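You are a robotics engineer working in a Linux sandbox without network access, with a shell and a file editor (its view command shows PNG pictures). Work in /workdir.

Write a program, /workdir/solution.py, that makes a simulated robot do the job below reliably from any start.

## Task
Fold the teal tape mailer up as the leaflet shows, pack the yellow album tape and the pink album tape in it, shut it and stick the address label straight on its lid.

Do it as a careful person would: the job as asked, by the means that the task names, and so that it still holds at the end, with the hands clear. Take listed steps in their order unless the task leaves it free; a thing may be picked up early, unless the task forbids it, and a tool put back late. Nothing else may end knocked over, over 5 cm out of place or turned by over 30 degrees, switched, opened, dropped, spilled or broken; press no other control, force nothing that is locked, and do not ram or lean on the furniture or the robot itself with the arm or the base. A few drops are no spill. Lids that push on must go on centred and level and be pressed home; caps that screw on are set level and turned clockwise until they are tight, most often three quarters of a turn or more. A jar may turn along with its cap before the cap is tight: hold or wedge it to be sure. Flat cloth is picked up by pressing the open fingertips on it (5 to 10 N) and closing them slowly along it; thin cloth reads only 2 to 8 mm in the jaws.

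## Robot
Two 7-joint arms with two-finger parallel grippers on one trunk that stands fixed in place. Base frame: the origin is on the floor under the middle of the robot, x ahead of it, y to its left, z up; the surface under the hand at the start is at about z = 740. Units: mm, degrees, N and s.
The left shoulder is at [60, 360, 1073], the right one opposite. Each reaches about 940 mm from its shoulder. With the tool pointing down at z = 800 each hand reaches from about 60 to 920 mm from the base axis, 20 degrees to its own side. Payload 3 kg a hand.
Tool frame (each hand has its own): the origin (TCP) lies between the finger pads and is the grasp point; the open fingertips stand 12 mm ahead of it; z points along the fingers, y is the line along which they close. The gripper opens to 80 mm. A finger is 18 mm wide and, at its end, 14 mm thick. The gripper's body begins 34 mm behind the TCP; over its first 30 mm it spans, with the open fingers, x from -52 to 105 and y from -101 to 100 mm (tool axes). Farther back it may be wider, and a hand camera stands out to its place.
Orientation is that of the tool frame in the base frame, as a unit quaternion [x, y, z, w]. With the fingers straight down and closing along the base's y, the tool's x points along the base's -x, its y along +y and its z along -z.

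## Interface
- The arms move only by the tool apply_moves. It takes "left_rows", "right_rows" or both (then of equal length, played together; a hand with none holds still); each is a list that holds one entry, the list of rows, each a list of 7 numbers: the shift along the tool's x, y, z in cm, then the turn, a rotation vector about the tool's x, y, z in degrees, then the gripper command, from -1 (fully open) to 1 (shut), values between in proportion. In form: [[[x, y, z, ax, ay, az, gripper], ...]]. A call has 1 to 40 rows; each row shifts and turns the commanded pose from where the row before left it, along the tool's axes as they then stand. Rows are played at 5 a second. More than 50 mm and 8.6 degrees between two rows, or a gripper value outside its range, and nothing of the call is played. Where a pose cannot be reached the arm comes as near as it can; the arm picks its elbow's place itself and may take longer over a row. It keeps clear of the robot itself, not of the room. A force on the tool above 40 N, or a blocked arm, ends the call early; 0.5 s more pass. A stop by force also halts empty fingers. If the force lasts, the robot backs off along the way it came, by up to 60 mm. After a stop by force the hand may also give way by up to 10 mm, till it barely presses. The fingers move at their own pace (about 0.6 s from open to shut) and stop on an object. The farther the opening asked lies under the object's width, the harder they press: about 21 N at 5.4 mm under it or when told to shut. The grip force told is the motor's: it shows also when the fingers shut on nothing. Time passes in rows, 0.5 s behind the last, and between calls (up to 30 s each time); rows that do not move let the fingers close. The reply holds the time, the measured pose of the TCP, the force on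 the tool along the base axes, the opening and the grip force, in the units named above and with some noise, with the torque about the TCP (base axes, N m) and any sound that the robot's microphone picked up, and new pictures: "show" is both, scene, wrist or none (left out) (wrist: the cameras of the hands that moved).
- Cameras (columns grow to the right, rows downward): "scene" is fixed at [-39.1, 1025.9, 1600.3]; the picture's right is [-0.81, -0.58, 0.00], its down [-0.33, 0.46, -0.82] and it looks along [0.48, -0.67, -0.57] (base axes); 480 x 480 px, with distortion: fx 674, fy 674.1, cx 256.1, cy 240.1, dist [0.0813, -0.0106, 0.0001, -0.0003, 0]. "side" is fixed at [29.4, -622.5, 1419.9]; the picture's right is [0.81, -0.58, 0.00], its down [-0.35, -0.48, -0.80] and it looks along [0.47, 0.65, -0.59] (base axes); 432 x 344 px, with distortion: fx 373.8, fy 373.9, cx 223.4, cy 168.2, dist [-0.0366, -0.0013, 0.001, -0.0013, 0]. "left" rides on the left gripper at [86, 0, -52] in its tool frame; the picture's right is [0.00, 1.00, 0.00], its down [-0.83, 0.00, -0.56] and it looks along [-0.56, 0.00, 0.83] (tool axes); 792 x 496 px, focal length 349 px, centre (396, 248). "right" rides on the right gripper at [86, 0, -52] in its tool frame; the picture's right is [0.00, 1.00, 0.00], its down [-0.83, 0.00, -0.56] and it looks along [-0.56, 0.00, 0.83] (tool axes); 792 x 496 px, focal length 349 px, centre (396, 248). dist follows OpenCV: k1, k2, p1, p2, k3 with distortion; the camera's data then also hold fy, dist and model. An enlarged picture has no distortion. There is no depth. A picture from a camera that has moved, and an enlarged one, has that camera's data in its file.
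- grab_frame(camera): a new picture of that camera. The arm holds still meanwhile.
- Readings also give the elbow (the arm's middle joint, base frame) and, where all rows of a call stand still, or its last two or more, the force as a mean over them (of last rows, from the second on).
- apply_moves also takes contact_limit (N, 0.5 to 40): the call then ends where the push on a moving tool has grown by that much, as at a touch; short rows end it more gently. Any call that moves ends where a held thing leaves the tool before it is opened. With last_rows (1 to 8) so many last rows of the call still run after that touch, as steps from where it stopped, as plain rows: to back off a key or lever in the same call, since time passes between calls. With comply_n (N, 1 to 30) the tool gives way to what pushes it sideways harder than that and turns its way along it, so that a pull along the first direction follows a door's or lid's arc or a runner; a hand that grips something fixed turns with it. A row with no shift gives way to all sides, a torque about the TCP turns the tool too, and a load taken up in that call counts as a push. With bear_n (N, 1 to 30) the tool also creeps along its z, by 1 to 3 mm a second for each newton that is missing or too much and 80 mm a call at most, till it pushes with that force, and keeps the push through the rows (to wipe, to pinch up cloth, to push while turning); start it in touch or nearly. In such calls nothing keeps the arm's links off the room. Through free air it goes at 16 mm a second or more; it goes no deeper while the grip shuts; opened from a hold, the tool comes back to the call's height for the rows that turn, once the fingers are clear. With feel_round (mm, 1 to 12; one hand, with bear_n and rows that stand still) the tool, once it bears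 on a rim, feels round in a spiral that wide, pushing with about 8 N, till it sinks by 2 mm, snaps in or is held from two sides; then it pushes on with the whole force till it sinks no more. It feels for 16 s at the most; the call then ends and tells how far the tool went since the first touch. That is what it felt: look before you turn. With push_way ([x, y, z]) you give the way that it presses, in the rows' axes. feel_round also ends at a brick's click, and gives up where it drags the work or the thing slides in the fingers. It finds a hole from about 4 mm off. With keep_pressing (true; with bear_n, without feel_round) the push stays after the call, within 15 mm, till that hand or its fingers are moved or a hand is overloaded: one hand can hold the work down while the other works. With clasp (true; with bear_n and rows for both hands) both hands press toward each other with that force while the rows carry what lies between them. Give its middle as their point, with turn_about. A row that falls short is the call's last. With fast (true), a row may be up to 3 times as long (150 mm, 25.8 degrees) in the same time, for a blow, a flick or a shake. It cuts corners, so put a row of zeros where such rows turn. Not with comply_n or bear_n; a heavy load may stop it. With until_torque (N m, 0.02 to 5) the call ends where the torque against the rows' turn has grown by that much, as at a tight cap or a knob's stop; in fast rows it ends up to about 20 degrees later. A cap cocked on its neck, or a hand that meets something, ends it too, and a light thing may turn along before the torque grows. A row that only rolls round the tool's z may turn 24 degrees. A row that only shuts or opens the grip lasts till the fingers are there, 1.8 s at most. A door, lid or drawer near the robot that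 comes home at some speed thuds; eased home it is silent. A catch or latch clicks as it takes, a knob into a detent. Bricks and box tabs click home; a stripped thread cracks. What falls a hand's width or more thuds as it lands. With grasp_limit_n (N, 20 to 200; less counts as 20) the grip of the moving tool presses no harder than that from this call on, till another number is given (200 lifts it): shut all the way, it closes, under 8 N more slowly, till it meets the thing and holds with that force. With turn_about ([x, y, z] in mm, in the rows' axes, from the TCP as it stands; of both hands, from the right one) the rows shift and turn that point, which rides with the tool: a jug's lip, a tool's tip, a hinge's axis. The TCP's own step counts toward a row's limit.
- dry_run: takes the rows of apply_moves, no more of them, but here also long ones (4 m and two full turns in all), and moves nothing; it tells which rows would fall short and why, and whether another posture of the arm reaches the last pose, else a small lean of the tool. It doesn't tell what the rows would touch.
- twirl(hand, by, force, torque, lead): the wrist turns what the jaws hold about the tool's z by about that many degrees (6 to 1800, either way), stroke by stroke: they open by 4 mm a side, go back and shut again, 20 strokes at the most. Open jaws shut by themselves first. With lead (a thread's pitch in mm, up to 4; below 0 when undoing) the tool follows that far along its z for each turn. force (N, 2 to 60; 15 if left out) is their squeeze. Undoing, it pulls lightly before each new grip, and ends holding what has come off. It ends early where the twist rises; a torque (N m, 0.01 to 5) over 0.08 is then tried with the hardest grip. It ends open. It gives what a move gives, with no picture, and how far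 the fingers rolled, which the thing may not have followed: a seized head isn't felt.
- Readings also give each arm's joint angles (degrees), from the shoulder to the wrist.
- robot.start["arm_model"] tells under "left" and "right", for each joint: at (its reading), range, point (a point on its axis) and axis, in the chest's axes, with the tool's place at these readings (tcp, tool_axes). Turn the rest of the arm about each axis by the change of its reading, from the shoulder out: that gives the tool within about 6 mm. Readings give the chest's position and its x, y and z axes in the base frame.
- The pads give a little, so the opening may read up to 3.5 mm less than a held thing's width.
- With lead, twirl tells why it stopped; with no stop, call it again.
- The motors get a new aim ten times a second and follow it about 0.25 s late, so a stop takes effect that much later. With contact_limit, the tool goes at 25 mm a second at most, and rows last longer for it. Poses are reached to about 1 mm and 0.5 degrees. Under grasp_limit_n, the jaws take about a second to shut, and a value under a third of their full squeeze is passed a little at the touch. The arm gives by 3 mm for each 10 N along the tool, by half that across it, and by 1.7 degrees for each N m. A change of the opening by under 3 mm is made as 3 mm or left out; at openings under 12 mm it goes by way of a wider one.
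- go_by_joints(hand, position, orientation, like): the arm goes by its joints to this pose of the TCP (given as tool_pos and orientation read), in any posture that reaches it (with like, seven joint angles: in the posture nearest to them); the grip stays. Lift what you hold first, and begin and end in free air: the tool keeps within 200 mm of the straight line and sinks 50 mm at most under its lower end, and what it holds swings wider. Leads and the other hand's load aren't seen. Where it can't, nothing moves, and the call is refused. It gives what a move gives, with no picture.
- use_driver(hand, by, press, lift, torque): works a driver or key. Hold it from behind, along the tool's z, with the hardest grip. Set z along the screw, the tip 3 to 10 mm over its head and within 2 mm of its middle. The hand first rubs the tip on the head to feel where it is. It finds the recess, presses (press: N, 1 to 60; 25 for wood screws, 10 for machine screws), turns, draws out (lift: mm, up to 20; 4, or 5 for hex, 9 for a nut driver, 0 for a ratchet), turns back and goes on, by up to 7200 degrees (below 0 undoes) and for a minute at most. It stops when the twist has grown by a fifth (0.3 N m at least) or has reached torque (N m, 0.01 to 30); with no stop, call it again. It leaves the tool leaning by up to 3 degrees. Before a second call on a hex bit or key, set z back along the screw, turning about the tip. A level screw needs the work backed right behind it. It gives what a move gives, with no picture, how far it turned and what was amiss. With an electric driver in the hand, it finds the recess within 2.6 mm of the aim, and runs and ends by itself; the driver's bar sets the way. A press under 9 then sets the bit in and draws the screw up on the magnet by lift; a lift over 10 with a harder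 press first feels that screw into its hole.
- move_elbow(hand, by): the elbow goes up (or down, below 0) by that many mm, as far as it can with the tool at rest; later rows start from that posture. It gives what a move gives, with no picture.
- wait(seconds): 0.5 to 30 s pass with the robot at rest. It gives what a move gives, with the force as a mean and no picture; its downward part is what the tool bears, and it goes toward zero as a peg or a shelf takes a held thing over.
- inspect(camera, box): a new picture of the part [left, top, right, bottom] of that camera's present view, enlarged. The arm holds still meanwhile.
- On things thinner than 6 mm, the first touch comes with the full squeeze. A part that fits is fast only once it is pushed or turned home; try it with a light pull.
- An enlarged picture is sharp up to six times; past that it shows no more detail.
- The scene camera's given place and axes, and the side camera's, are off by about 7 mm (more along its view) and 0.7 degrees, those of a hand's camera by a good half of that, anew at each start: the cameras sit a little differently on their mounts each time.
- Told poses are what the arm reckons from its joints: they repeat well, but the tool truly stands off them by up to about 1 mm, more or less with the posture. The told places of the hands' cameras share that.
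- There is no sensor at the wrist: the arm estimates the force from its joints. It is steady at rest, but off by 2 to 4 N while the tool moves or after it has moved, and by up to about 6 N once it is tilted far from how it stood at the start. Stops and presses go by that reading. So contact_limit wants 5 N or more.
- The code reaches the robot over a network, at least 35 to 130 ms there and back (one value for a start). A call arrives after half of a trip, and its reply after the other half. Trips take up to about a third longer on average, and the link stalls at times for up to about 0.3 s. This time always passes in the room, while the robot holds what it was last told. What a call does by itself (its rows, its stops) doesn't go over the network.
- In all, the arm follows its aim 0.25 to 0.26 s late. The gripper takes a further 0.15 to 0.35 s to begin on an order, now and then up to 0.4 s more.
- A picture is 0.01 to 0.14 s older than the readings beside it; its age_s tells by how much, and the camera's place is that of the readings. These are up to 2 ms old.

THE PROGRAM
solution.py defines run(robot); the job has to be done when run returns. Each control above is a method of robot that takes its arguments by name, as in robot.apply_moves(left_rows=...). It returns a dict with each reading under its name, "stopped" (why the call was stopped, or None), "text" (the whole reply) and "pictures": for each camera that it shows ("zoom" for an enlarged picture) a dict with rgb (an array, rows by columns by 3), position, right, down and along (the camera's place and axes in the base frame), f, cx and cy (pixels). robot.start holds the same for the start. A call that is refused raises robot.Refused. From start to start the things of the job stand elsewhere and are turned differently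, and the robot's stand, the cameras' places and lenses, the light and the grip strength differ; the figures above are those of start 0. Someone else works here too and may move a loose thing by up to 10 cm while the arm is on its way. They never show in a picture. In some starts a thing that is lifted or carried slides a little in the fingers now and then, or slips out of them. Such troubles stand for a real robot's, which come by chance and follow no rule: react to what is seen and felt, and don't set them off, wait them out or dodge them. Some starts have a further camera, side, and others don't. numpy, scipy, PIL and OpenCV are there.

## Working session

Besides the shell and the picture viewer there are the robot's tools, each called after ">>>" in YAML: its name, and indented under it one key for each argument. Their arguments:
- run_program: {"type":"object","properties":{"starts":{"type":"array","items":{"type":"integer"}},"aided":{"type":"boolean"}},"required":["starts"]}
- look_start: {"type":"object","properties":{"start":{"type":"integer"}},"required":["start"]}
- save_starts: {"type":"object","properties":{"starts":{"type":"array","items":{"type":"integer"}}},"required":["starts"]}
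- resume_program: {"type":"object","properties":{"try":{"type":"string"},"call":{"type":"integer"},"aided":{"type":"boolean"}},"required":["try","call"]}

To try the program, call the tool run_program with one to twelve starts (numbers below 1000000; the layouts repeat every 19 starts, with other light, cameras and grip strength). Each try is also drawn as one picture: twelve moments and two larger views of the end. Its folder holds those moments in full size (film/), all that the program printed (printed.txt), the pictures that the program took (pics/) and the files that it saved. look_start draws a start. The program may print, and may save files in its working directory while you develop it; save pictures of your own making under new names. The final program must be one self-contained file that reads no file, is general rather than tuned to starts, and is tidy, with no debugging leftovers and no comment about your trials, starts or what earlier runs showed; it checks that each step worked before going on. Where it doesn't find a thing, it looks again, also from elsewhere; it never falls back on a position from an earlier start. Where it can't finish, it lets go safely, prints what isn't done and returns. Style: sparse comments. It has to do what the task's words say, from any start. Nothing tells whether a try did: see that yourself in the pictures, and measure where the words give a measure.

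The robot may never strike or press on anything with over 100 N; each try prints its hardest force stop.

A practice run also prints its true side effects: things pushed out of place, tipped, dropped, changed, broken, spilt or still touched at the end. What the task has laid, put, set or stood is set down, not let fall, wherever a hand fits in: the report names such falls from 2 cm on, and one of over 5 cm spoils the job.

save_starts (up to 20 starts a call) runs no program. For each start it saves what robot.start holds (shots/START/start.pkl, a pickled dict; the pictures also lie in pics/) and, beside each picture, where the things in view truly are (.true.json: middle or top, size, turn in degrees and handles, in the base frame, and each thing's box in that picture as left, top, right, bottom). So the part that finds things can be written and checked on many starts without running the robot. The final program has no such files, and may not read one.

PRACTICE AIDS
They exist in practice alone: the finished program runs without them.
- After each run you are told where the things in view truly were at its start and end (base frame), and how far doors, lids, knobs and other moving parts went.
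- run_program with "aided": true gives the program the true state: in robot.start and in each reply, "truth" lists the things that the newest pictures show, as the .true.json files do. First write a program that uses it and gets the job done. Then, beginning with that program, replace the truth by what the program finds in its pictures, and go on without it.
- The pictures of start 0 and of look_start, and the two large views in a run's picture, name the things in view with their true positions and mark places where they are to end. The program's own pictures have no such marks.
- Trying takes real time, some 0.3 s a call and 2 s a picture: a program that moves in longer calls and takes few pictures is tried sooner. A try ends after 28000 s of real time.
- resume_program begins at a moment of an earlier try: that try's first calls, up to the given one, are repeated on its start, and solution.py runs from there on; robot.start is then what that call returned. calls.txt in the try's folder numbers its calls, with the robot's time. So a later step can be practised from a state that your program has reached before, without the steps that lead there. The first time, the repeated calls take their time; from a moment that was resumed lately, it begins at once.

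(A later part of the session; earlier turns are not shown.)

```bash
cd /workdir; ls; cat p_base.py
```

```text
card.py
data
dev.py
e_full.py
e_lock.py
e_survey.py
exp.py
fast.py
geo.py
ikb.py
ikc.py
ikfit.py
jl.py
keep.sh
kin.py
lay.py
mk.py
mock.py
mont.py
old
ortho.py
p_base.py
p_job.py
pics
post.py
runs
shots
sites.py
solution.py
start0
util.py
v
import re

import cv2
import numpy as np
from scipy.optimize import least_squares
from scipy.spatial.transform import Rotation

X, Y, Z = np.eye(3)
DOWN = np.diag([-1.0, 1.0, -1.0])
SIDE = {'left': 1, 'right': -1}
OTHER = {'left': 'right', 'right': 'left'}
TABLE = 740.0
ELBOW_OUT = [-35, 69, 72, 132, -85, 63, 93]
AT_FEEDER = {'left': [-105, 50, 66, 154, -115, 20, -40], 'right': [60, 60, 15, 70, -60, 38, 20]}
OVER_LID = [5, 28, 45, 142, -130, 42, 70]


def vec(*v):
    return np.array(v, float)


def rot(axis, deg):
    return Rotation.from_rotvec(np.asarray(axis, float) * np.radians(deg)).as_matrix()


def sin(deg):
    return np.sin(np.radians(deg))


def cos(deg):
    return np.cos(np.radians(deg))


class Failed(Exception):
    pass


def to(p=None, M=None, w=None, speed=220, rest=0):
    """A waypoint: place and axes of the tool, opening, mm/s, and rows of rest after it."""
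    return p, M, w, speed, rest


def tip(p, M, w=None, speed=220, rest=0):
    """The waypoint that puts the point midway between the fingertips at p."""
    return to(p - 12 * M[:, 2], M, w, speed, rest)


def jaws(w, rest=0):
    return to(w=w, rest=rest)


def across(M, way):
    """The closing direction of the jaws, signed to agree with way."""
    return M[:, 1] * np.sign(M[:, 1] @ way)


def poke(p, push, M, **how):
    """The waypoint at which the side of the shut fingers touches p, pushing along push."""
    return tip(p - push * (9 * abs(M[:, 0] @ push) + 14 * abs(M[:, 1] @ push)), M, 0, **how)


class Frame:
    """A level frame: u points away from the robot, v to the left (to the right if side is -1)."""

    def __init__(self, origin, yaw, side=1):
        self.origin, self.yaw, self.side = np.array(origin, float), yaw, side
        self.axes = rot(Z, yaw) * [1, side, 1]

    def of(self, hand):
        return Frame(self.origin, self.yaw, SIDE[hand])

    def at(self, u, v, z):
        return self.origin + self.axes @ vec(u, v, z)

    def dir(self, u, v, z):
        return self.axes @ vec(u, v, z)

    def local(self, p):
        return (np.asarray(p, float) - self.origin) @ self.axes

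    def tool(self, camera, back=0.0, out=0.0):
        """Fingers down with the camera turned from the front towards +v, the hand leaning towards +u and +v."""
        lean = rot(Y, back) @ rot(X, -self.side * out)
        return rot(Z, self.yaw) @ lean @ rot(Z, -self.side * camera) @ DOWN

    def tip(self, u, v, z, M, w=None, **how):
        return tip(self.at(u, v, z), M, w, **how)

    def press(self, u, v, z, M, w, depth):
        """Waypoints that set the fingertips gently on a surface at height z and press depth mm into it."""
        p, give = self.at(u, v, z), Z + M[2, 2] * M[:, 2]
        return [tip(p + 9 * Z, M, w, rest=1), tip(p - min(2, depth) * Z, M, speed=14), tip(p - depth * give / give[2], M, speed=25)]


BASE = Frame((0, 0, TABLE), 0)


def line(start, way):
    """The poses (place, axes, opening), one for each row, that lead from start through the waypoints."""
    (p, M, gap), poses = start, []
    for q, N, w, speed, rest in way:
        q, N, gap = p if q is None else q, M if N is None else N, gap if w is None else w
        turn = Rotation.from_matrix(M.T @ N).as_rotvec(degrees=True)
        n = max(1, int(np.ceil(max(np.linalg.norm(q - p) * 5 / speed, np.linalg.norm(turn) / 8.4) - 1e-4)))
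        poses += [(p + (q - p) * k / n, M @ rot(turn, k / n), gap) for k in range(1, n + 1)]
        poses += poses[-1:] * rest
        p, M = q, N
    return poses


def from_shoulder(hand, p, M):
    """The wrist as seen from its shoulder."""
    return p - 210 * M[:, 2] - vec(60, 360 * SIDE[hand], 1073)


def rows(start, path):
    return [[[*map(float, M.T @ (q - p) / 10), *map(float, Rotation.from_matrix(M.T @ N).as_rotvec(degrees=True)), 1 - gap / 40]
             for (p, M, _), (q, N, gap) in zip([start] + path, path)]]


def padded(paths):
    n = max(map(len, paths.values()))
    return {h: path + path[-1:] * (n - len(path)) for h, path in paths.items()}


class Arms:
    """Plays waypoints. goal is where each hand should be, aim where the robot was last told to hold it."""

    def __init__(self, robot):
        self.robot, self.last, self.heard = robot, robot.start, ''
        self.aim = {h: (*self.pose(h), float(np.clip(self.width(h), 0, 80))) for h in SIDE}
        self.goal = dict(self.aim)

    def pose(self, hand):
        return (np.array(self.last[hand + '_tool_pos'], float),
                Rotation.from_quat(self.last[hand + '_orientation']).as_matrix())

    def fingertips(self, hand):
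        p, M = self.pose(hand)
        return p + 12 * M[:, 2]

    def width(self, hand):
        return self.last[hand + '_width']

    def force(self, hand):
        return np.array(self.last.get(hand + '_mean force', self.last[hand + '_force']), float)

    def send(self, paths, **options):
        """One call. Returns the row in which it was stopped, or None."""
        self.last = self.robot.apply_moves(**{h + '_rows': rows(self.aim[h], path) for h, path in paths.items()}, **options)
        self.aim.update({h: path[-1] for h, path in paths.items()})
        lines = self.last['text'].split('\n')
        self.heard += ''.join(t for t in lines if t.startswith('heard'))
        stop = self.last['stopped']
        for h in SIDE:
            if stop or any(t.startswith(h + ' hand out of reach') for t in lines):
                self.aim[h] = (*self.pose(h), self.aim[h][2])
        self.note(lines, stop)  #D
        if stop:
            return int((re.findall(r'row (\d+)', stop) or [min(map(len, paths.values()))])[0])

    def go(self, ways, **options):
        """Plays waypoints for one or both hands; after a stop it goes on slowly. False if a touch ended the move."""
        ways = {**{h: [to()] for h in SIDE if self.aim[h] is not self.goal[h]}, **ways}
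        paths = padded({h: line(self.goal[h], way) for h, way in ways.items()})
        goals, stops, slow = {h: path[-1] for h, path in paths.items()}, 0, 0
        while any(paths.values()):
            paths = padded({h: line(self.aim[h], [to(*pose, speed=20 if i < slow else 245) for i, pose in enumerate(path)])
                            for h, path in paths.items()})
            row = self.send({h: path[:40] for h, path in paths.items()}, **options)
            paths = {h: path[40 if row is None else max(row - 2, 0):] for h, path in paths.items()}
            stops, slow = stops + (row is not None), 0 if row is None else 3
            if row and ('contact_limit' in options or stops > 1):
                break
            if row:
                paths = {h: paths.get(h) or [goals.get(h, self.goal[h])] for h in SIDE}
                paths = padded(paths)
        self.goal.update({h: self.aim[h] for h in paths})
        touched = stops > 0 and 'contact_limit' in options
        if not touched and any(np.linalg.norm(self.aim[h][0] - goal[0]) > 20 for h, goal in goals.items()):
            raise Failed(self.last['stopped'] or 'a hand did not get to its place')
        return not touched

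    def travel(self, hand, *way):
        """The same way through free air, bowed forward where the wrist would come too near the shoulder."""
        bowed = []
        for p, M, gap in line(self.goal[hand], way)[:-1]:
            x, y, z = from_shoulder(hand, p, M)
            bowed.append(to(p + X * max(0, np.sqrt(max(285 ** 2 - y * y - z * z, 0)) - abs(x)), M, gap, 245))
        return bowed + [way[-1]]

    def wait(self, seconds):
        self.last = self.robot.wait(seconds=seconds)

    def shortfall(self, hand, way):
        """What the robot has against these waypoints; nothing if it reaches them all."""
        text = self.robot.dry_run(**{hand + '_rows': rows(self.aim[hand], [(p, M, 80) for p, M, *_ in way])})['text']
        return text if 'fall short' in text else ''

    def swing(self, hand, waypoint, like):
        """Goes to a waypoint by the joints, into the posture nearest to like."""
        p, M = waypoint[:2]
        try:
            self.last = self.robot.go_by_joints(hand=hand, position=p.tolist(), like=like,
                                                orientation=Rotation.from_matrix(M).as_quat().tolist())
        except self.robot.Refused:
            return False
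        arrived = np.linalg.norm(self.pose(hand)[0] - p) < 5
        self.aim[hand] = self.goal[hand] = (*((p, M) if arrived else self.pose(hand)), self.aim[hand][2])
        return arrived
```

```bash
cd /workdir; cat p_job.py
```

```text
class Pinch:
    """A grip on the front wall, up mm above its crease and v mm from its middle."""

    def __init__(self, frame, up, v, out=0):
        self.frame, self.up, self.v, self.out, self.lean = frame, up, v, out, 0

    def at(self, tilt=0, lean=0, dz=0, inward=0, **how):
        """The floor is tipped up about its back crease by tilt; the wall leans from the vertical by lean."""
        f, r = self.frame, 113 - inward
        crease = f.at(56.5 - r * cos(tilt), self.v, 1.4 + r * sin(tilt))
        return tip(crease + (self.up + dz) * f.dir(sin(lean), 0, cos(lean)), f.tool(90, lean, self.out), **how)


class Job:
    def __init__(self, robot):
        self.robot, self.arms = robot, Arms(robot)
        self.go, self.wait = self.arms.go, self.arms.wait
        self.box = self.pinch = None
        self.lane = 0

    def park(self, **ways):
        """Takes these hands, each by its own first waypoints, up to where they overlook the table."""
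        home = {h: tip(vec(395, self.lane + 235 * SIDE[h], TABLE + 325), BASE.tool(0, 20), 80) for h in ways}
        if any(ways.values()):
            self.go({h: way or [to()] for h, way in ways.items()})
        try:
            self.go({h: self.arms.travel(h, home[h]) for h in ways})
        except Failed:
            if any(self.arms.fingertips(h)[2] < TABLE + 140 for h in ways):
                raise
        for h in ways:
            self.arms.swing(h, home[h], ELBOW_OUT)

    # ---- front and back wall

    def take_front_wall(self, A, B):
        """A holds the blank down while B lifts its front edge and takes it between the jaws."""
        a, b = self.box.of(A), self.box.of(B)
        MA, MB, ahead = a.tool(0, 30), b.tool(90), b.dir(1, 0, 0)

        def edge(t, r, v):
            return b.at(56.5 - r * cos(t), v, r * sin(t))

        def shove(t, lean, speed):
            M = b.tool(90, lean)
            return tip(edge(t, 167.5 + t / 20, 25) - 14 * across(M, ahead), M, speed=speed)

        def pad(p, lean, w, deep=0, **how):
            M = b.tool(90, lean)
            return tip(p + across(M, ahead) * w / 2 + deep * M[:, 2], M, w, **how)

        self.go({A: [a.tip(100, 22, 90, MA, 80)], B: [b.tip(-140, 25, 120, b.tool(60), 0), b.tip(-140, 25, 80, MB)]})
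        self.snap(A, B)  #D
        self.go({A: [a.tip(100, 22, 40, MA, 80)] + a.press(100, 22, 7.3, MA, 80, 8), B: [b.tip(-140, 25, 30, MB)]})
        self.tell('hold', A)  #D
        self.go({B: b.press(-137, 25, 0, MB, 0, 1) + [b.tip(-125, 25, -0.3, MB, speed=12)]})
        self.tell('push', B)  #D
        self.go({B: [shove(3, 0, 12), shove(10, 0, 40), shove(20, -6, 60), shove(30, -12, 60)]})
        self.tell('shove', B)  #D
        self.wait(2)
        self.go({B: [b.tip(-140, 25, 60, b.tool(90, -12), speed=100), pad(b.at(-132, 60, 45), -15, 44),
                     pad(b.at(-130, 60, 7), -15, 44, speed=80)]})
        self.tell('hop', B)  #D
        top = edge(40, 172, 60)
        self.go({B: [pad(b.at(-114, 60, 7), -15, 44, speed=30)]
                 + [pad(edge(t, 172, 60), lean, 44, 10, speed=60) for t, lean in ((12, -18), (22, -24), (32, -30), (40, -35))]})
        self.tell('scoop', B)  #D
        self.go({B: [pad(top, -35, 40, 24, speed=40), pad(top, -35, 20, 24), pad(edge(40, 171, 60), -35, 0, 24, speed=15, rest=3)]})
        self.tell('pinch', A, B)  #D
        self.expect_grip(B, 1.5, 5, 'the front wall')
        pinch = Pinch(b, 40, 60)
        self.go({B: [pinch.at(t, lean, speed=80) for t, lean in ((22, -25), (12, -12), (6, 0))]})
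        self.go({B: [pinch.at(dz=-15, speed=12)]}, contact_limit=6)
        pinch.up = b.local(self.arms.fingertips(B))[2] - 0.4
        if 'MOCK' in globals(): pinch.up = 33  #D
        self.tell('stood', A, B)  #D
        self.go({A: [a.tip(105, 22, 40, MA), a.tip(60, 140, 150, a.tool(30))], B: [pinch.at(dz=2)]})
        self.pinch = pinch

    def expect_grip(self, hand, least, most, what):
        if 'MOCK' in globals(): return  #D
        if not least <= self.arms.width(hand) <= most:
            raise Failed(f'{what} is not in the {hand} hand')

    def site(self, worker=None):
        """Where the box is folded: on the table, in the free lane, and not too near the working hand's shoulder."""
        x = max(self.edge + 72, min(465 if worker else 440, self.edge + 165))
        if worker == 'right':
            x = max(x, 125 + np.sqrt(max(312 ** 2 - (160 + self.lane) ** 2, 0)))
        return Frame((x, self.lane, TABLE), 0)

    def slide(self, hand, site):
        """The hand on the front wall draws the box to this site."""
        if np.linalg.norm(site.origin - self.box.origin) + abs(site.yaw - self.box.yaw) > 1:
            pinch = self.pinch
            way = [pinch.at(lean=pinch.lean, dz=2)]
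            self.box, pinch.frame = site, site.of(hand)
            self.go({hand: way + [pinch.at(lean=pinch.lean, dz=2, speed=80), pinch.at(lean=pinch.lean)]})
            self.tell('slid', hand)  #D

    def crease_back_wall(self, A, B):
        """Turns the floor over like a page while A holds the lid down, so that the back wall stays up after."""
        a, pinch = self.box.of(A), self.pinch
        M = a.tool(10, 10)
        self.go({A: [a.tip(150, 60, 120, M, 50), a.tip(210, 35, 50, M)] + a.press(210, 35, 7.3, M, 50, 7)})
        self.tell('lid', A)  #D
        self.go({B: [pinch.at(t, lean, speed=90) for t, lean in
                     ((10, 0), (25, 0), (40, 0), (55, -5), (70, -10), (85, -18), (100, -22))]
                 + [pinch.at(100, -22, inward=5, speed=20)]})
        self.tell('T100', B)  #D
        self.go({A: [a.tip(215, 40, 40, M), a.tip(215, 60, 290, M), a.tip(150, 200, 290, M), a.tip(10, 260, 280, a.tool(45))]})
        self.tell('off', B)  #D
        self.go({B: [pinch.at(t, lean, inward=d, speed=90) for t, lean, d in
                     ((105, -13, 4), (112, -5, 3), (118, 2, 4), (125, 10, 3), (131, 14, 4), (138, 22, 3))]})
        self.tell('T138', B)  #D
        self.wait(5)
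        self.go({B: [pinch.at(t, lean, speed=120) for t, lean in
                     ((120, 0), (100, -20), (80, -30), (60, -30), (40, -22), (20, -10), (4, 0))] + [pinch.at(speed=15)]})
        self.tell('turned', B)  #D

    def hand_over(self, hand, up, v, out, then_lean):
        """The free hand takes the front wall and the other one lets go of it."""
        other = OTHER[hand]
        f, g = self.box.of(hand), self.box.of(other)
        self.pinch = pinch = Pinch(f, up, v, out)
        self.go({hand: [f.tip(-56.5, v + 28, 105, f.tool(90, 0, out), 24), pinch.at(dz=45),
                        pinch.at(lean=-3, speed=80), jaws(0, rest=3)]})
        self.tell('take', hand, other)  #D
        self.expect_grip(hand, 1.5, 5, 'the front wall')
        p, M, _ = self.arms.goal[other]
        self.go({other: [jaws(17, rest=1), to(p - 65 * M[:, 2]), g.tip(-30, 130, 120, g.tool(0, 0, 20), 0)],
                 hand: [to(rest=3), pinch.at(lean=then_lean, dz=-1)]})
        self.pinch.lean = then_lean
        self.tell('handed', hand)  #D

    # ---- ears and side walls

    def push_ear(self, f, end, angle, M, r=30, wall=90):
        """The waypoint that holds an ear of the front (end 1) or back wall (end -1) folded in by angle."""
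        up, inward, side = f.dir(-end * cos(wall), 0, sin(wall)), f.dir(end * sin(wall), 0, cos(wall)), f.dir(0, 1, 0)
        along, push = side * cos(angle) + inward * sin(angle), inward * cos(angle) - side * sin(angle)
        return poke(f.at(-end * 56.5, 84, 1.4) + 38 * up + r * along - 1.4 * push, push, M, speed=70)

    def fold_back_ear(self, hand):
        f = self.box.of(hand)
        M, N = f.tool(0, 0, 20), f.tool(50, -15, 35)

        def outer(u, v, z, w=80, **how):
            return tip(f.at(u, v, z) - (w / 2 + 7) * across(N, f.dir(1, 1, 0)), N, w, **how)

        self.go({hand: [outer(30, 140, 120), outer(55, 145, 62), outer(100, 146, 56), outer(100, 130, 32, speed=100)]})
        self.tell('be', hand)  #D
        self.go({hand: [outer(72, 130, 32, speed=70), outer(52, 127, 32, speed=70), outer(36, 120, 33, 70, speed=70),
                        outer(26, 110, 34, 60, speed=70)]})
        self.tell('be1', hand)  #D
        self.go({hand: [outer(26, 130, 45, 60), outer(22, 145, 85, 60), f.tip(35, 155, 85, f.tool(0, -10), 0),
                        f.tip(44, 150, 44, f.tool(0, -10), speed=120)]
                 + [self.push_ear(f, -1, angle, f.tool(0, lean, out), wall=wall)
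                    for angle, lean, out, wall in ((45, -12, 4, 80), (90, -12, 14, 82), (140, -10, 20, 78))]})
        self.tell('be140', hand)  #D
        self.wait(3)
        self.go({hand: [f.tip(10, 85, 45, M, speed=120), f.tip(0, 110, 90, M)]})
        self.tell('bef', hand)  #D

    def fold_front_ear(self, hand, most):
        f = self.box.of(hand)
        M = f.tool(0, 0, 20)
        self.go({hand: [f.tip(-82, 122, 100, f.tool(10, 6, 8), 0), f.tip(-80, 119, 42, f.tool(10, 6, 8), speed=120)]
                 + [self.push_ear(f, 1, angle, f.tool(0, back, out), 35) for angle, back, out in ((10, 6, 8), (45, 3, 12), (90, 0, 20))]
                 + [self.push_ear(f, 1, most, M)]})
        self.tell('fe', hand)  #D
        self.wait(3)
        self.go({hand: [f.tip(-15, 85, 45, M, speed=120), f.tip(0, 110, 90, M)]})
        self.tell('fef', hand)  #D

    def raise_side(self, hand, tilt, sag, most):
        """The other hand tips the box back so that a finger gets under the side flap and can fold it up."""
        f, other, pinch = self.box.of(hand), OTHER[hand], self.pinch
        normal = f.dir(sin(tilt), 0, cos(tilt))
        start = f.at(56.5 - 108.5 * cos(tilt), 88, 1.4 + 108.5 * sin(tilt))

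        def under(angle, out, deep=18, **how):
            M = f.tool(25, tilt - 49, out)
            p = start + 96 * (f.dir(0, cos(angle), 0) + sin(angle) * normal)
            push = f.dir(0, -sin(angle), 0) + cos(angle) * normal
            push -= M[:, 2] * (push @ M[:, 2])
            push /= np.linalg.norm(push)
            return poke(p + deep * M[:, 2] - 2 * push, push, M, **how)

        def tipped(t):
            return pinch.at(t, t - sag * min(1, (t + 20) / 55), dz=-2 * (t == 0), speed=70)

        self.go({hand: [f.tip(-20, 160, 160, f.tool(20, 0, -5), 0), under(-5, -10, -40)], other: [tipped(t) for t in (17, 35, tilt)]})
        self.tell('tilt', hand, other)  #D
        self.go({hand: [under(-5, -10, -15), under(-5, -10, speed=80)] + [under(angle, out, speed=70) for angle, out in
                        ((10, -8), (25, 0), (45, 8), (65, 15), (80, 18), (88, 18), most)]})
        self.tell('l100', hand)  #D
        self.wait(2)
        self.go({hand: [under(70, 15), under(45, 8), under(40, 8, -20), f.tip(-20, 195, 160, f.tool(10))]})
        self.go({other: [tipped(t) for t in (35, 17, 3, 0)]})
        self.tell('flat', hand, other)  #D

    def square_walls(self, hand):
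        """Stands the back wall upright; the holding hand then rests on its ear and keeps it so."""
        f, other = self.box.of(hand), OTHER[hand]
        M = f.tool(0)

        def behind(angle, r=203, **how):
            return f.tip(65.5 + r * cos(angle), 30, 1.4 + r * sin(angle), M, 0, **how)

        self.go({hand: [f.tip(0, 120, 260, M, 0), behind(65, 275), behind(50, 240), behind(50)]
                 + [behind(angle, speed=150) for angle in (60, 70, 80, 90)] + [behind(97, speed=100)],
                 other: [self.pinch.at(lean=-8, speed=50)]})
        self.tell('u97', hand, other)  #D
        self.go({other: [self.pinch.at(lean=lean, speed=10, rest=2) for lean in (0, 4, 7)]})
        self.tell('lean7', other)  #D
        self.go({hand: [behind(85), behind(80, 260), f.tip(0, 150, 260, M), f.tip(0, 200, 150, f.tool(0, 0, 10))]})
        self.tell('square', other)  #D

    def roll_side(self, hand):
        """Rolls the side flap up, over the ears and down inside."""
        f = self.box.of(hand)

        def inner(v, z, w, out=10, **how):
            M = f.tool(0, 0, out)
            return tip(f.at(0, v, z) + (w / 2 + 7) * across(M, f.dir(0, 1, 0)), M, w, **how)

        self.go({hand: [inner(200, 110, 0, 0), inner(192, 76, 0, 0), inner(169, 88, 0, 5, speed=80), inner(150, 101, 14, speed=60),
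                        inner(132, 109, 25, speed=60), inner(114, 113, 36, speed=50, rest=1), inner(98, 114, 36, speed=40)]})
        self.tell('r90', hand)  #D
        self.go({hand: [inner(*c, speed=35, rest=1) for c in ((86, 108, 36), (77, 96, 36), (63, 85, 36), (52, 68, 36, 8),
                                                              (47, 47, 39, 4), (50, 36, 36, 0), (52, 23, 36, -5))]})
        self.tell('hooked', hand)  #D
        self.mark('hooked' + hand)  #D
        self.lock_side(hand)

    def lock_side(self, hand):
        """A rolling squeeze brings the tabs over their slots; the inner finger keeps them there while the palm presses."""
        f, other = self.box.of(hand), OTHER[hand]

        def astride(v, out, z=24, w=None, speed=10, rest=0):
            return f.tip(0, v, z, f.tool(0, 0, out), w, speed=speed, rest=rest)

        self.arms.heard = ''
        for attempt in range(5):
            self.go({hand: [astride(79, -5, w=0, speed=25, rest=3), astride(82, -3), astride(83, 0, rest=2), astride(84, 6, rest=2)]})
            self.tell('sq', hand)  #D
            self.go({hand: [astride(85, 0, rest=3)], other: [self.pinch.at(dz=-1, speed=10)]})
            self.tell('sq0', hand)  #D
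            if self.arms.width(hand) < 11:
                self.go({hand: [jaws(14, rest=2), astride(95 + attempt, -2, rest=2), astride(95 + attempt, -2, 12, rest=3)]})
                self.tell('press', hand)  #D
            if self.arms.heard.count('click') >= 2 or 'MOCK' in globals():
                self.go({hand: [astride(86, 0, 21, 20, 20), astride(85, 0, 90, speed=80)]})
                return
            self.go({hand: [astride(83, 0, w=22, speed=20), astride(80, -5, speed=20)]})
        raise Failed(f'the tabs of the {hand} wall are not home')

    def erect(self):
        A = self.holder
        B = OTHER[A]
        self.take_front_wall(A, B)
        self.slide(B, self.site())
        self.mark('slid')  #D
        self.crease_back_wall(A, B)
        self.mark('turned')  #D
        self.sides()

    def sides(self):
        A = self.holder
        B = OTHER[A]
        self.fold_back_ear(A)
        self.hand_over(A, 23, 69, 22, -10)
        self.mark('handed')  #D
        self.slide(A, self.site(B))
        self.fold_back_ear(B)
        self.fold_front_ear(B, 150)
        self.raise_side(B, 44, 25, (100, 20))
        self.mark('raised')  #D
        self.square_walls(B)
        self.roll_side(B)
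        self.mark('first')  #D
        self.hand_over(B, 40, 56, 25, -3)
        self.slide(B, self.site(A))
        self.fold_front_ear(A, 155)
        self.raise_side(A, 39, 6, (94, 16))
        self.pinch.lean = -1
        self.go({B: [self.pinch.at(lean=-1, dz=-2, speed=20)]})
        self.mark('raised2')  #D
        self.roll_side(A)
        a, b = self.box.of(A), self.box.of(B)
        self.park(**{A: [a.tip(0, 130, 180, a.tool(0, 15))]})
        self.slide(B, Frame((self.site().origin[0], max(self.lane + 40, -45), TABLE), 0))
        b, (p, M, _) = self.box.of(B), self.arms.goal[B]
        self.park(**{B: [jaws(17, rest=1), to(p - 40 * M[:, 2]), b.tip(-40, 90, 130, b.tool(70, 10, 5)), b.tip(-20, 150, 200, b.tool(40, 15))]})
        self.tell('tray')  #D
        self.mark('tray')  #D

    # ---- tapes

    def pack(self, tape, floor, foot, lean):
        """Takes a standing tape by its faces and lays it in the box, lowering its foot first."""
        hand = 'right'
        f, b = Frame(tape.origin, 0, -1), self.box.of(hand)
        M, N = f.tool((tape.yaw + 200) % 180 - 20), b.tool(90, -lean)
        above = f.tip(-np.clip(tape.origin[0] - self.edge - 170, 0, 35), 0, 150, M, speed=150)
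        gate = b.tip(min(-40, self.edge + 190 - b.origin[0]), 170, 170, b.tool(80), speed=150)

        def over(d, low=0, **how):
            return b.tip(foot + (8.5 + low) * cos(lean) - (56 + d) * sin(lean), 0,
                         floor + (8.5 + low) * sin(lean) + (56 + d) * cos(lean), N, **how)

        self.go({hand: self.arms.travel(hand, jaws(45), gate, above)})
        self.snap(hand)  #D
        self.go({hand: [f.tip(0, 0, 97, M, speed=100, rest=1)]})
        self.snap(hand)  #D
        self.go({hand: [f.tip(0, 0, 64, M, speed=60), jaws(0, rest=4)]})
        self.snap(hand)  #D
        self.tell('tape', hand)  #D
        self.expect_grip(hand, 13, 19, 'the tape')
        self.go({hand: [f.tip(0, 0, 95, M, speed=60), above]})
        self.go({hand: self.arms.travel(hand, gate, b.tip(-45, 40, 170, b.tool(90, -15), speed=150), over(110, speed=150))})
        self.snap(hand, 'left')  #D
        self.go({hand: [over(15, speed=120), over(1, speed=30, rest=1)]})
        self.tell('in', hand)  #D
        self.go({hand: [jaws(26), over(1, 3, speed=20, rest=2), over(25, 3, speed=25), over(110),
                        b.tip(-45, 40, 170, b.tool(90, -15))]})
        self.tell('out', hand)  #D

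    # ---- wings, tuck flap and lid

    def steady(self, hand):
        f = self.box.of(hand)
        M = f.tool(0, -22)
        self.go({hand: [f.tip(-40, 110, 160, f.tool(0, -10), 30), f.tip(-50, 84.7, 85, M), f.tip(-34, 84.7, 40, M, speed=80), jaws(0, rest=3)]})
        self.tell('steady', hand)  #D
        self.expect_grip(hand, 7, 12, 'the side wall')

    def unsteady(self, hand):
        f = self.box.of(hand)
        M = f.tool(0, -22)
        self.go({hand: [f.tip(-34, 84.7, 40, M, speed=60, rest=1), jaws(26, rest=1), f.tip(-50, 84.7, 90, M), f.tip(-40, 150, 170, f.tool(0, -5))]})

    def fold_wing(self, hand):
        """Turns the wing forward between the jaws, then squeezes it against the lid so that it stays folded."""
        f = self.box.of(hand)
        clear = f.tip(0, 150, 220, f.tool(80, 0, 15), 20)

        def held(angle, up=0, w=None, **how):
            M = rot(Z, f.side * angle) @ f.tool(90, 0, 25)
            return tip(f.at(56.5 - 36 * sin(angle), 77.5 + 36 * cos(angle), 126) - up * M[:, 2], M, w, **how)

        def front(u, v, out, w=50, z=126, speed=60):
            return f.tip(u + w / 2, v, z, f.tool(90, 0, out), w, speed=speed)

        self.go({hand: [clear, f.tip(45, 130, 185, f.tool(90, -8, 20), 44), held(0, 36), held(0, speed=100), jaws(0, rest=4)]})
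        self.tell('wpinch', hand)  #D
        self.expect_grip(hand, 1.5, 5, 'the wing')
        self.go({hand: [held(angle, speed=60) for angle in (15, 30, 45, 60, 75, 90)] + [to(rest=8)]})
        self.tell('w90', hand)  #D
        self.go({hand: [held(65, speed=60), held(60, w=30, rest=2), held(60, 60, speed=120), front(30, 120, 15, 20, 175, 220),
                        front(52, 130, 18, 24, 160, 220), front(54, 130, 22, 28, 134, 150)]})
        self.tell('wpre', hand)  #D
        self.go({hand: [front(46, 122, 28, 40, 130), front(34, 106, 36), front(26, 86, 48), front(26, 70, 56), front(30, 58, 60)]})
        self.tell('wing', hand)  #D
        self.go({hand: [jaws(30), jaws(14), jaws(8, rest=3)]})
        self.tell('wsq', hand)  #D
        self.wait(3)
        self.go({hand: [jaws(50, rest=1), front(28, 85, 50, speed=80), front(20, 112, 30), front(0, 125, 15, z=170, speed=220), clear]})
        self.tell('woff', hand)  #D

    def crease_tuck(self, hand):
        f = self.box.of(hand)

        def palm(u, z, **how):
            return f.tip(u, 30, z - 46, f.tool(90), 80, **how)

        def held(angle, w=None, **how):
            return f.tip(56.5 - 18 * sin(angle), 30, 172 + 18 * cos(angle), f.tool(90, -angle), w, **how)

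        self.go({hand: [palm(-20, 300), palm(54, 300), held(0, speed=120), jaws(0, rest=4)]})
        self.tell('tuck', hand)  #D
        self.expect_grip(hand, 1.5, 5, 'the tuck flap')
        self.go({hand: [held(angle, speed=60) for angle in (20, 40, 58)] + [to(rest=7), held(35), held(25, 40), jaws(80, rest=1),
                                                                           palm(52, 232, speed=100)]})
        self.tell('bent', hand)  #D
        self.go({hand: [palm(u, z, speed=25) for u, z in ((50, 222), (38, 213), (27, 199), (20, 176))]})
        self.tell('palm', hand)  #D
        self.wait(2)
        self.go({hand: [palm(18, 290, speed=120)]})
        self.tell('creased', hand)  #D
        self.snap(hand)  #D

    def shut_lid(self, hand):
        """One open finger brings the lid down while the other keeps the tuck flap bent until it is inside."""
        f, other = self.box.of(hand), OTHER[hand]
        g = self.box.of(other)
        N = g.tool(90, 0, 43)

        def skewed(gap, lean):
            return f.tool(102.7 - np.degrees(np.arccos(gap / 82)), lean)

        def cage(lid, tuck, gap, up=0, **how):
            t, lean = lid + tuck, 30 - lid
            p = f.at(56.5 - 110 * sin(lid) - 31 * sin(t) + 1.4 * cos(t), 28, 62 + up + 110 * cos(lid) + 31 * cos(t) + 1.4 * sin(t))
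            return tip(p + gap / 2 * f.dir(cos(lean), 0, -sin(lean)), skewed(gap, lean), 80, **how)

        def on_lid(lid, lean, gap, deep=0):
            p = f.at(56.5 - 82 * sin(lid) + 1.4 * cos(lid), 28, 62 + 82 * cos(lid) + 1.4 * sin(lid) - deep)
            return tip(p - gap / 2 * f.dir(cos(lean), 0, -sin(lean)), skewed(gap, lean), 80, speed=40)

        self.go({other: [g.tip(-20, 170, 170, g.tool(70, 0, 30), 80), g.tip(0, 110, 110, N)] + g.press(0, 90, 64.3, N, 80, 10)})
        self.tell('lean', other)  #D
        self.go({hand: [cage(0, 35, 52, up=35), cage(0, 35, 52, speed=80)] + [cage(*c, speed=60) for c in (
            (0, 50, 52), (0, 70, 52), (0, 85, 46), (8, 90, 38), (16, 92, 35), (24, 94, 35), (32, 96, 35), (40, 99, 35), (48, 106, 35))]})
        self.tell('c48', hand)  #D
        self.go({hand: [cage(lid, 111, 36, speed=60) for lid in (55, 62, 68)]})
        self.tell('c68', hand)  #D
        self.go({hand: [on_lid(*c) for c in ((70, -22, 42), (74, -10, 48), (82, 0, 52), (90, 4, 52), (90, 4, 52, 4), (90, 4, 52, 8))]})
        self.tell('shut', hand)  #D
        self.wait(4)
        self.park(**{hand: [on_lid(90, 4, 52, -30), f.tip(0, 80, 170, f.tool(50, 10))],
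                     other: [g.tip(0, 110, 100, N, speed=60), g.tip(0, 150, 200, g.tool(70, 10, 10))]})
        self.tell('closed')  #D

    def close(self):
        self.steady('left')
        self.fold_wing('right')
        self.unsteady('left')
        self.steady('right')
        self.fold_wing('left')
        self.mark('wings')  #D
        self.crease_tuck('left')
        self.box = Frame((self.box.origin[0], max(min(self.lane, 20), self.rack[1] + 300, -45), TABLE), 0)
        self.unsteady('right')
        self.mark('tuck')  #D
        self.shut_lid('left')
        self.mark('closed')  #D

    # ---- label

    def label_tool(self, f, bend=60):
        """Jaws astride the label's first third when it is bent up, the hand leaning to its own side by the skew."""
        return rot(f.dir(sin(bend), 0, cos(bend)), -f.side * self.skew) @ f.tool(90, bend - 90)

    def under_label(self, f, u, z, w=80, **how):
        M = self.label_tool(f)
        return tip(f.at(u, 0, z) + w / 2 * across(M, Z), M, w, **how)

    def reach_label(self, label):
        """Brings the hand that is best placed for it over the label: the left one, unless that stands too near its shoulder."""
        def strain(choice):
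            hand, self.skew = choice
            room = np.linalg.norm(from_shoulder(hand, *self.under_label(label.of(hand), -33, 70)[:2]))
            return self.skew + max(300 - room, room - 720, 0) / 2

        for hand, self.skew in sorted(((h, skew) for h in SIDE for skew in range(0, 36, 5)), key=strain)[:8]:
            f = label.of(hand)
            way = [self.under_label(f, u, z) for u, z in ((-45, 135), (-57, 85), (-50, 58), (-33, 70), (-6, 150), (-50, 58))]
            if 'no clear posture' in self.arms.shortfall(hand, way):
                continue
            if hand == 'right':
                self.go({'left': [BASE.tip(480, 680, 380, BASE.tool(0, 20))]})
            first = [to(way[0][0] + 60 * Z - 50 * way[0][1][:, 2] * (hand == 'right'), way[0][1])]
            if not self.arms.shortfall(hand, first + way):
                self.go({hand: first + way[:1]})
                return hand
            if self.arms.swing(hand, way[0], AT_FEEDER[hand]) and not self.arms.shortfall(hand, way):
                self.tell('swung', hand)  #D
                return hand
            self.park(left=[], right=[])
        raise Failed('the label is out of reach')

    def peel_label(self, hand, label):
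        f = label.of(hand)
        M = self.label_tool(f)

        def under(*place, **how):
            return self.under_label(f, *place, **how)

        self.tell(f'skew{hand[0]}{self.skew}', hand)  #D
        self.snap(hand)  #D
        self.go({hand: [under(-57, 85), under(-50, 58, speed=100), under(-36, 52, speed=60, rest=1)]})
        self.tell('lab', hand)  #D
        self.snap(hand)  #D
        self.go({hand: [under(u, z, speed=30) for u, z in ((-33, 70), (-28, 80), (-24, 85))] + [under(-23, 86, 12, speed=45)]})
        self.tell('labup', hand)  #D
        self.go({hand: [under(-22, 87, 0, speed=20, rest=4)]})
        self.tell('labpinch', hand)  #D
        self.go({hand: [f.tip(u, 0, z, M, speed=40) for u, z in ((-18, 105), (-10, 125), (-6, 150))] + [f.tip(-6, 0, 170, M)]})
        self.tell('peeled', hand)  #D
        self.snap(hand)  #D

    def stick_label(self, hand):
        """Lays the label on from its far end; the other hand holds it down while the finger comes off the glue."""
        other = OTHER[hand]
        lid = Frame(self.box.at(-1, -18.5, 61.5), self.box.yaw)
        f, g = lid.of(hand), lid.of(other)
        aside = (self.lane - lid.origin[1]) * g.side
        M, N, flat = self.label_tool(f, 45), g.tool(175, 33, -6), f.tool(0)
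        touch = 9 * abs(N[2, 0]) + 14 * abs(N[2, 1])
        if not self.arms.swing(hand, f.tip(-5, 0, 140, M), OVER_LID):
            self.go({hand: self.arms.travel(hand, f.tip(-5, 0, 140, M, speed=150))})
        self.park(**{other: []})
        self.go({hand: [f.tip(-5, 0, 66, M, speed=80, rest=1)]})
        self.snap(hand)  #D
        self.go({hand: [f.tip(u, 0, z, M, speed=30, rest=1) for u, z in ((-6, 59), (-11, 51), (-17.5, 32), (-26.3, 11.5))]})
        self.tell('laid', hand)  #D
        self.snap(hand)  #D
        self.mark('laid')  #D
        above = [g.tip(50, aside + 130, 240, g.tool(110, 15), 0), g.tip(85, aside + 10, 190, g.tool(175, 22)), g.tip(80, 0, 70, N)]
        self.go({other: above + [g.tip(50, 0, 40, N)] + g.press(30, 0, touch, N, 0, 5)})
        self.tell('labhold', other)  #D
        self.go({hand: [f.tip(-19.3, 0, 19, M, 20, speed=14, rest=1), f.tip(-34, 0, 19, M, speed=20, rest=1), f.tip(-58, 0, 28, M, speed=40)]})
        self.tell('away', hand)  #D
        self.park(**{other: [g.tip(38, 0, 30, N, speed=60), *above[::-1]]})
        way = [f.tip(-45, 0, 70, M), f.tip(0, 0, 70, f.tool(60)), f.tip(30, 0, 40, flat, 0)]
        for u in (30, 0, -30):
            way += f.press(u, 0, 0, flat, 0, 4) + [to(rest=2), f.tip(u, 0, 12, flat, speed=60)]
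        self.go({hand: way})
        self.tell('stuck', hand)  #D
        self.park(**{hand: [f.tip(0, 20, 100, f.tool(0, 10))]})
```

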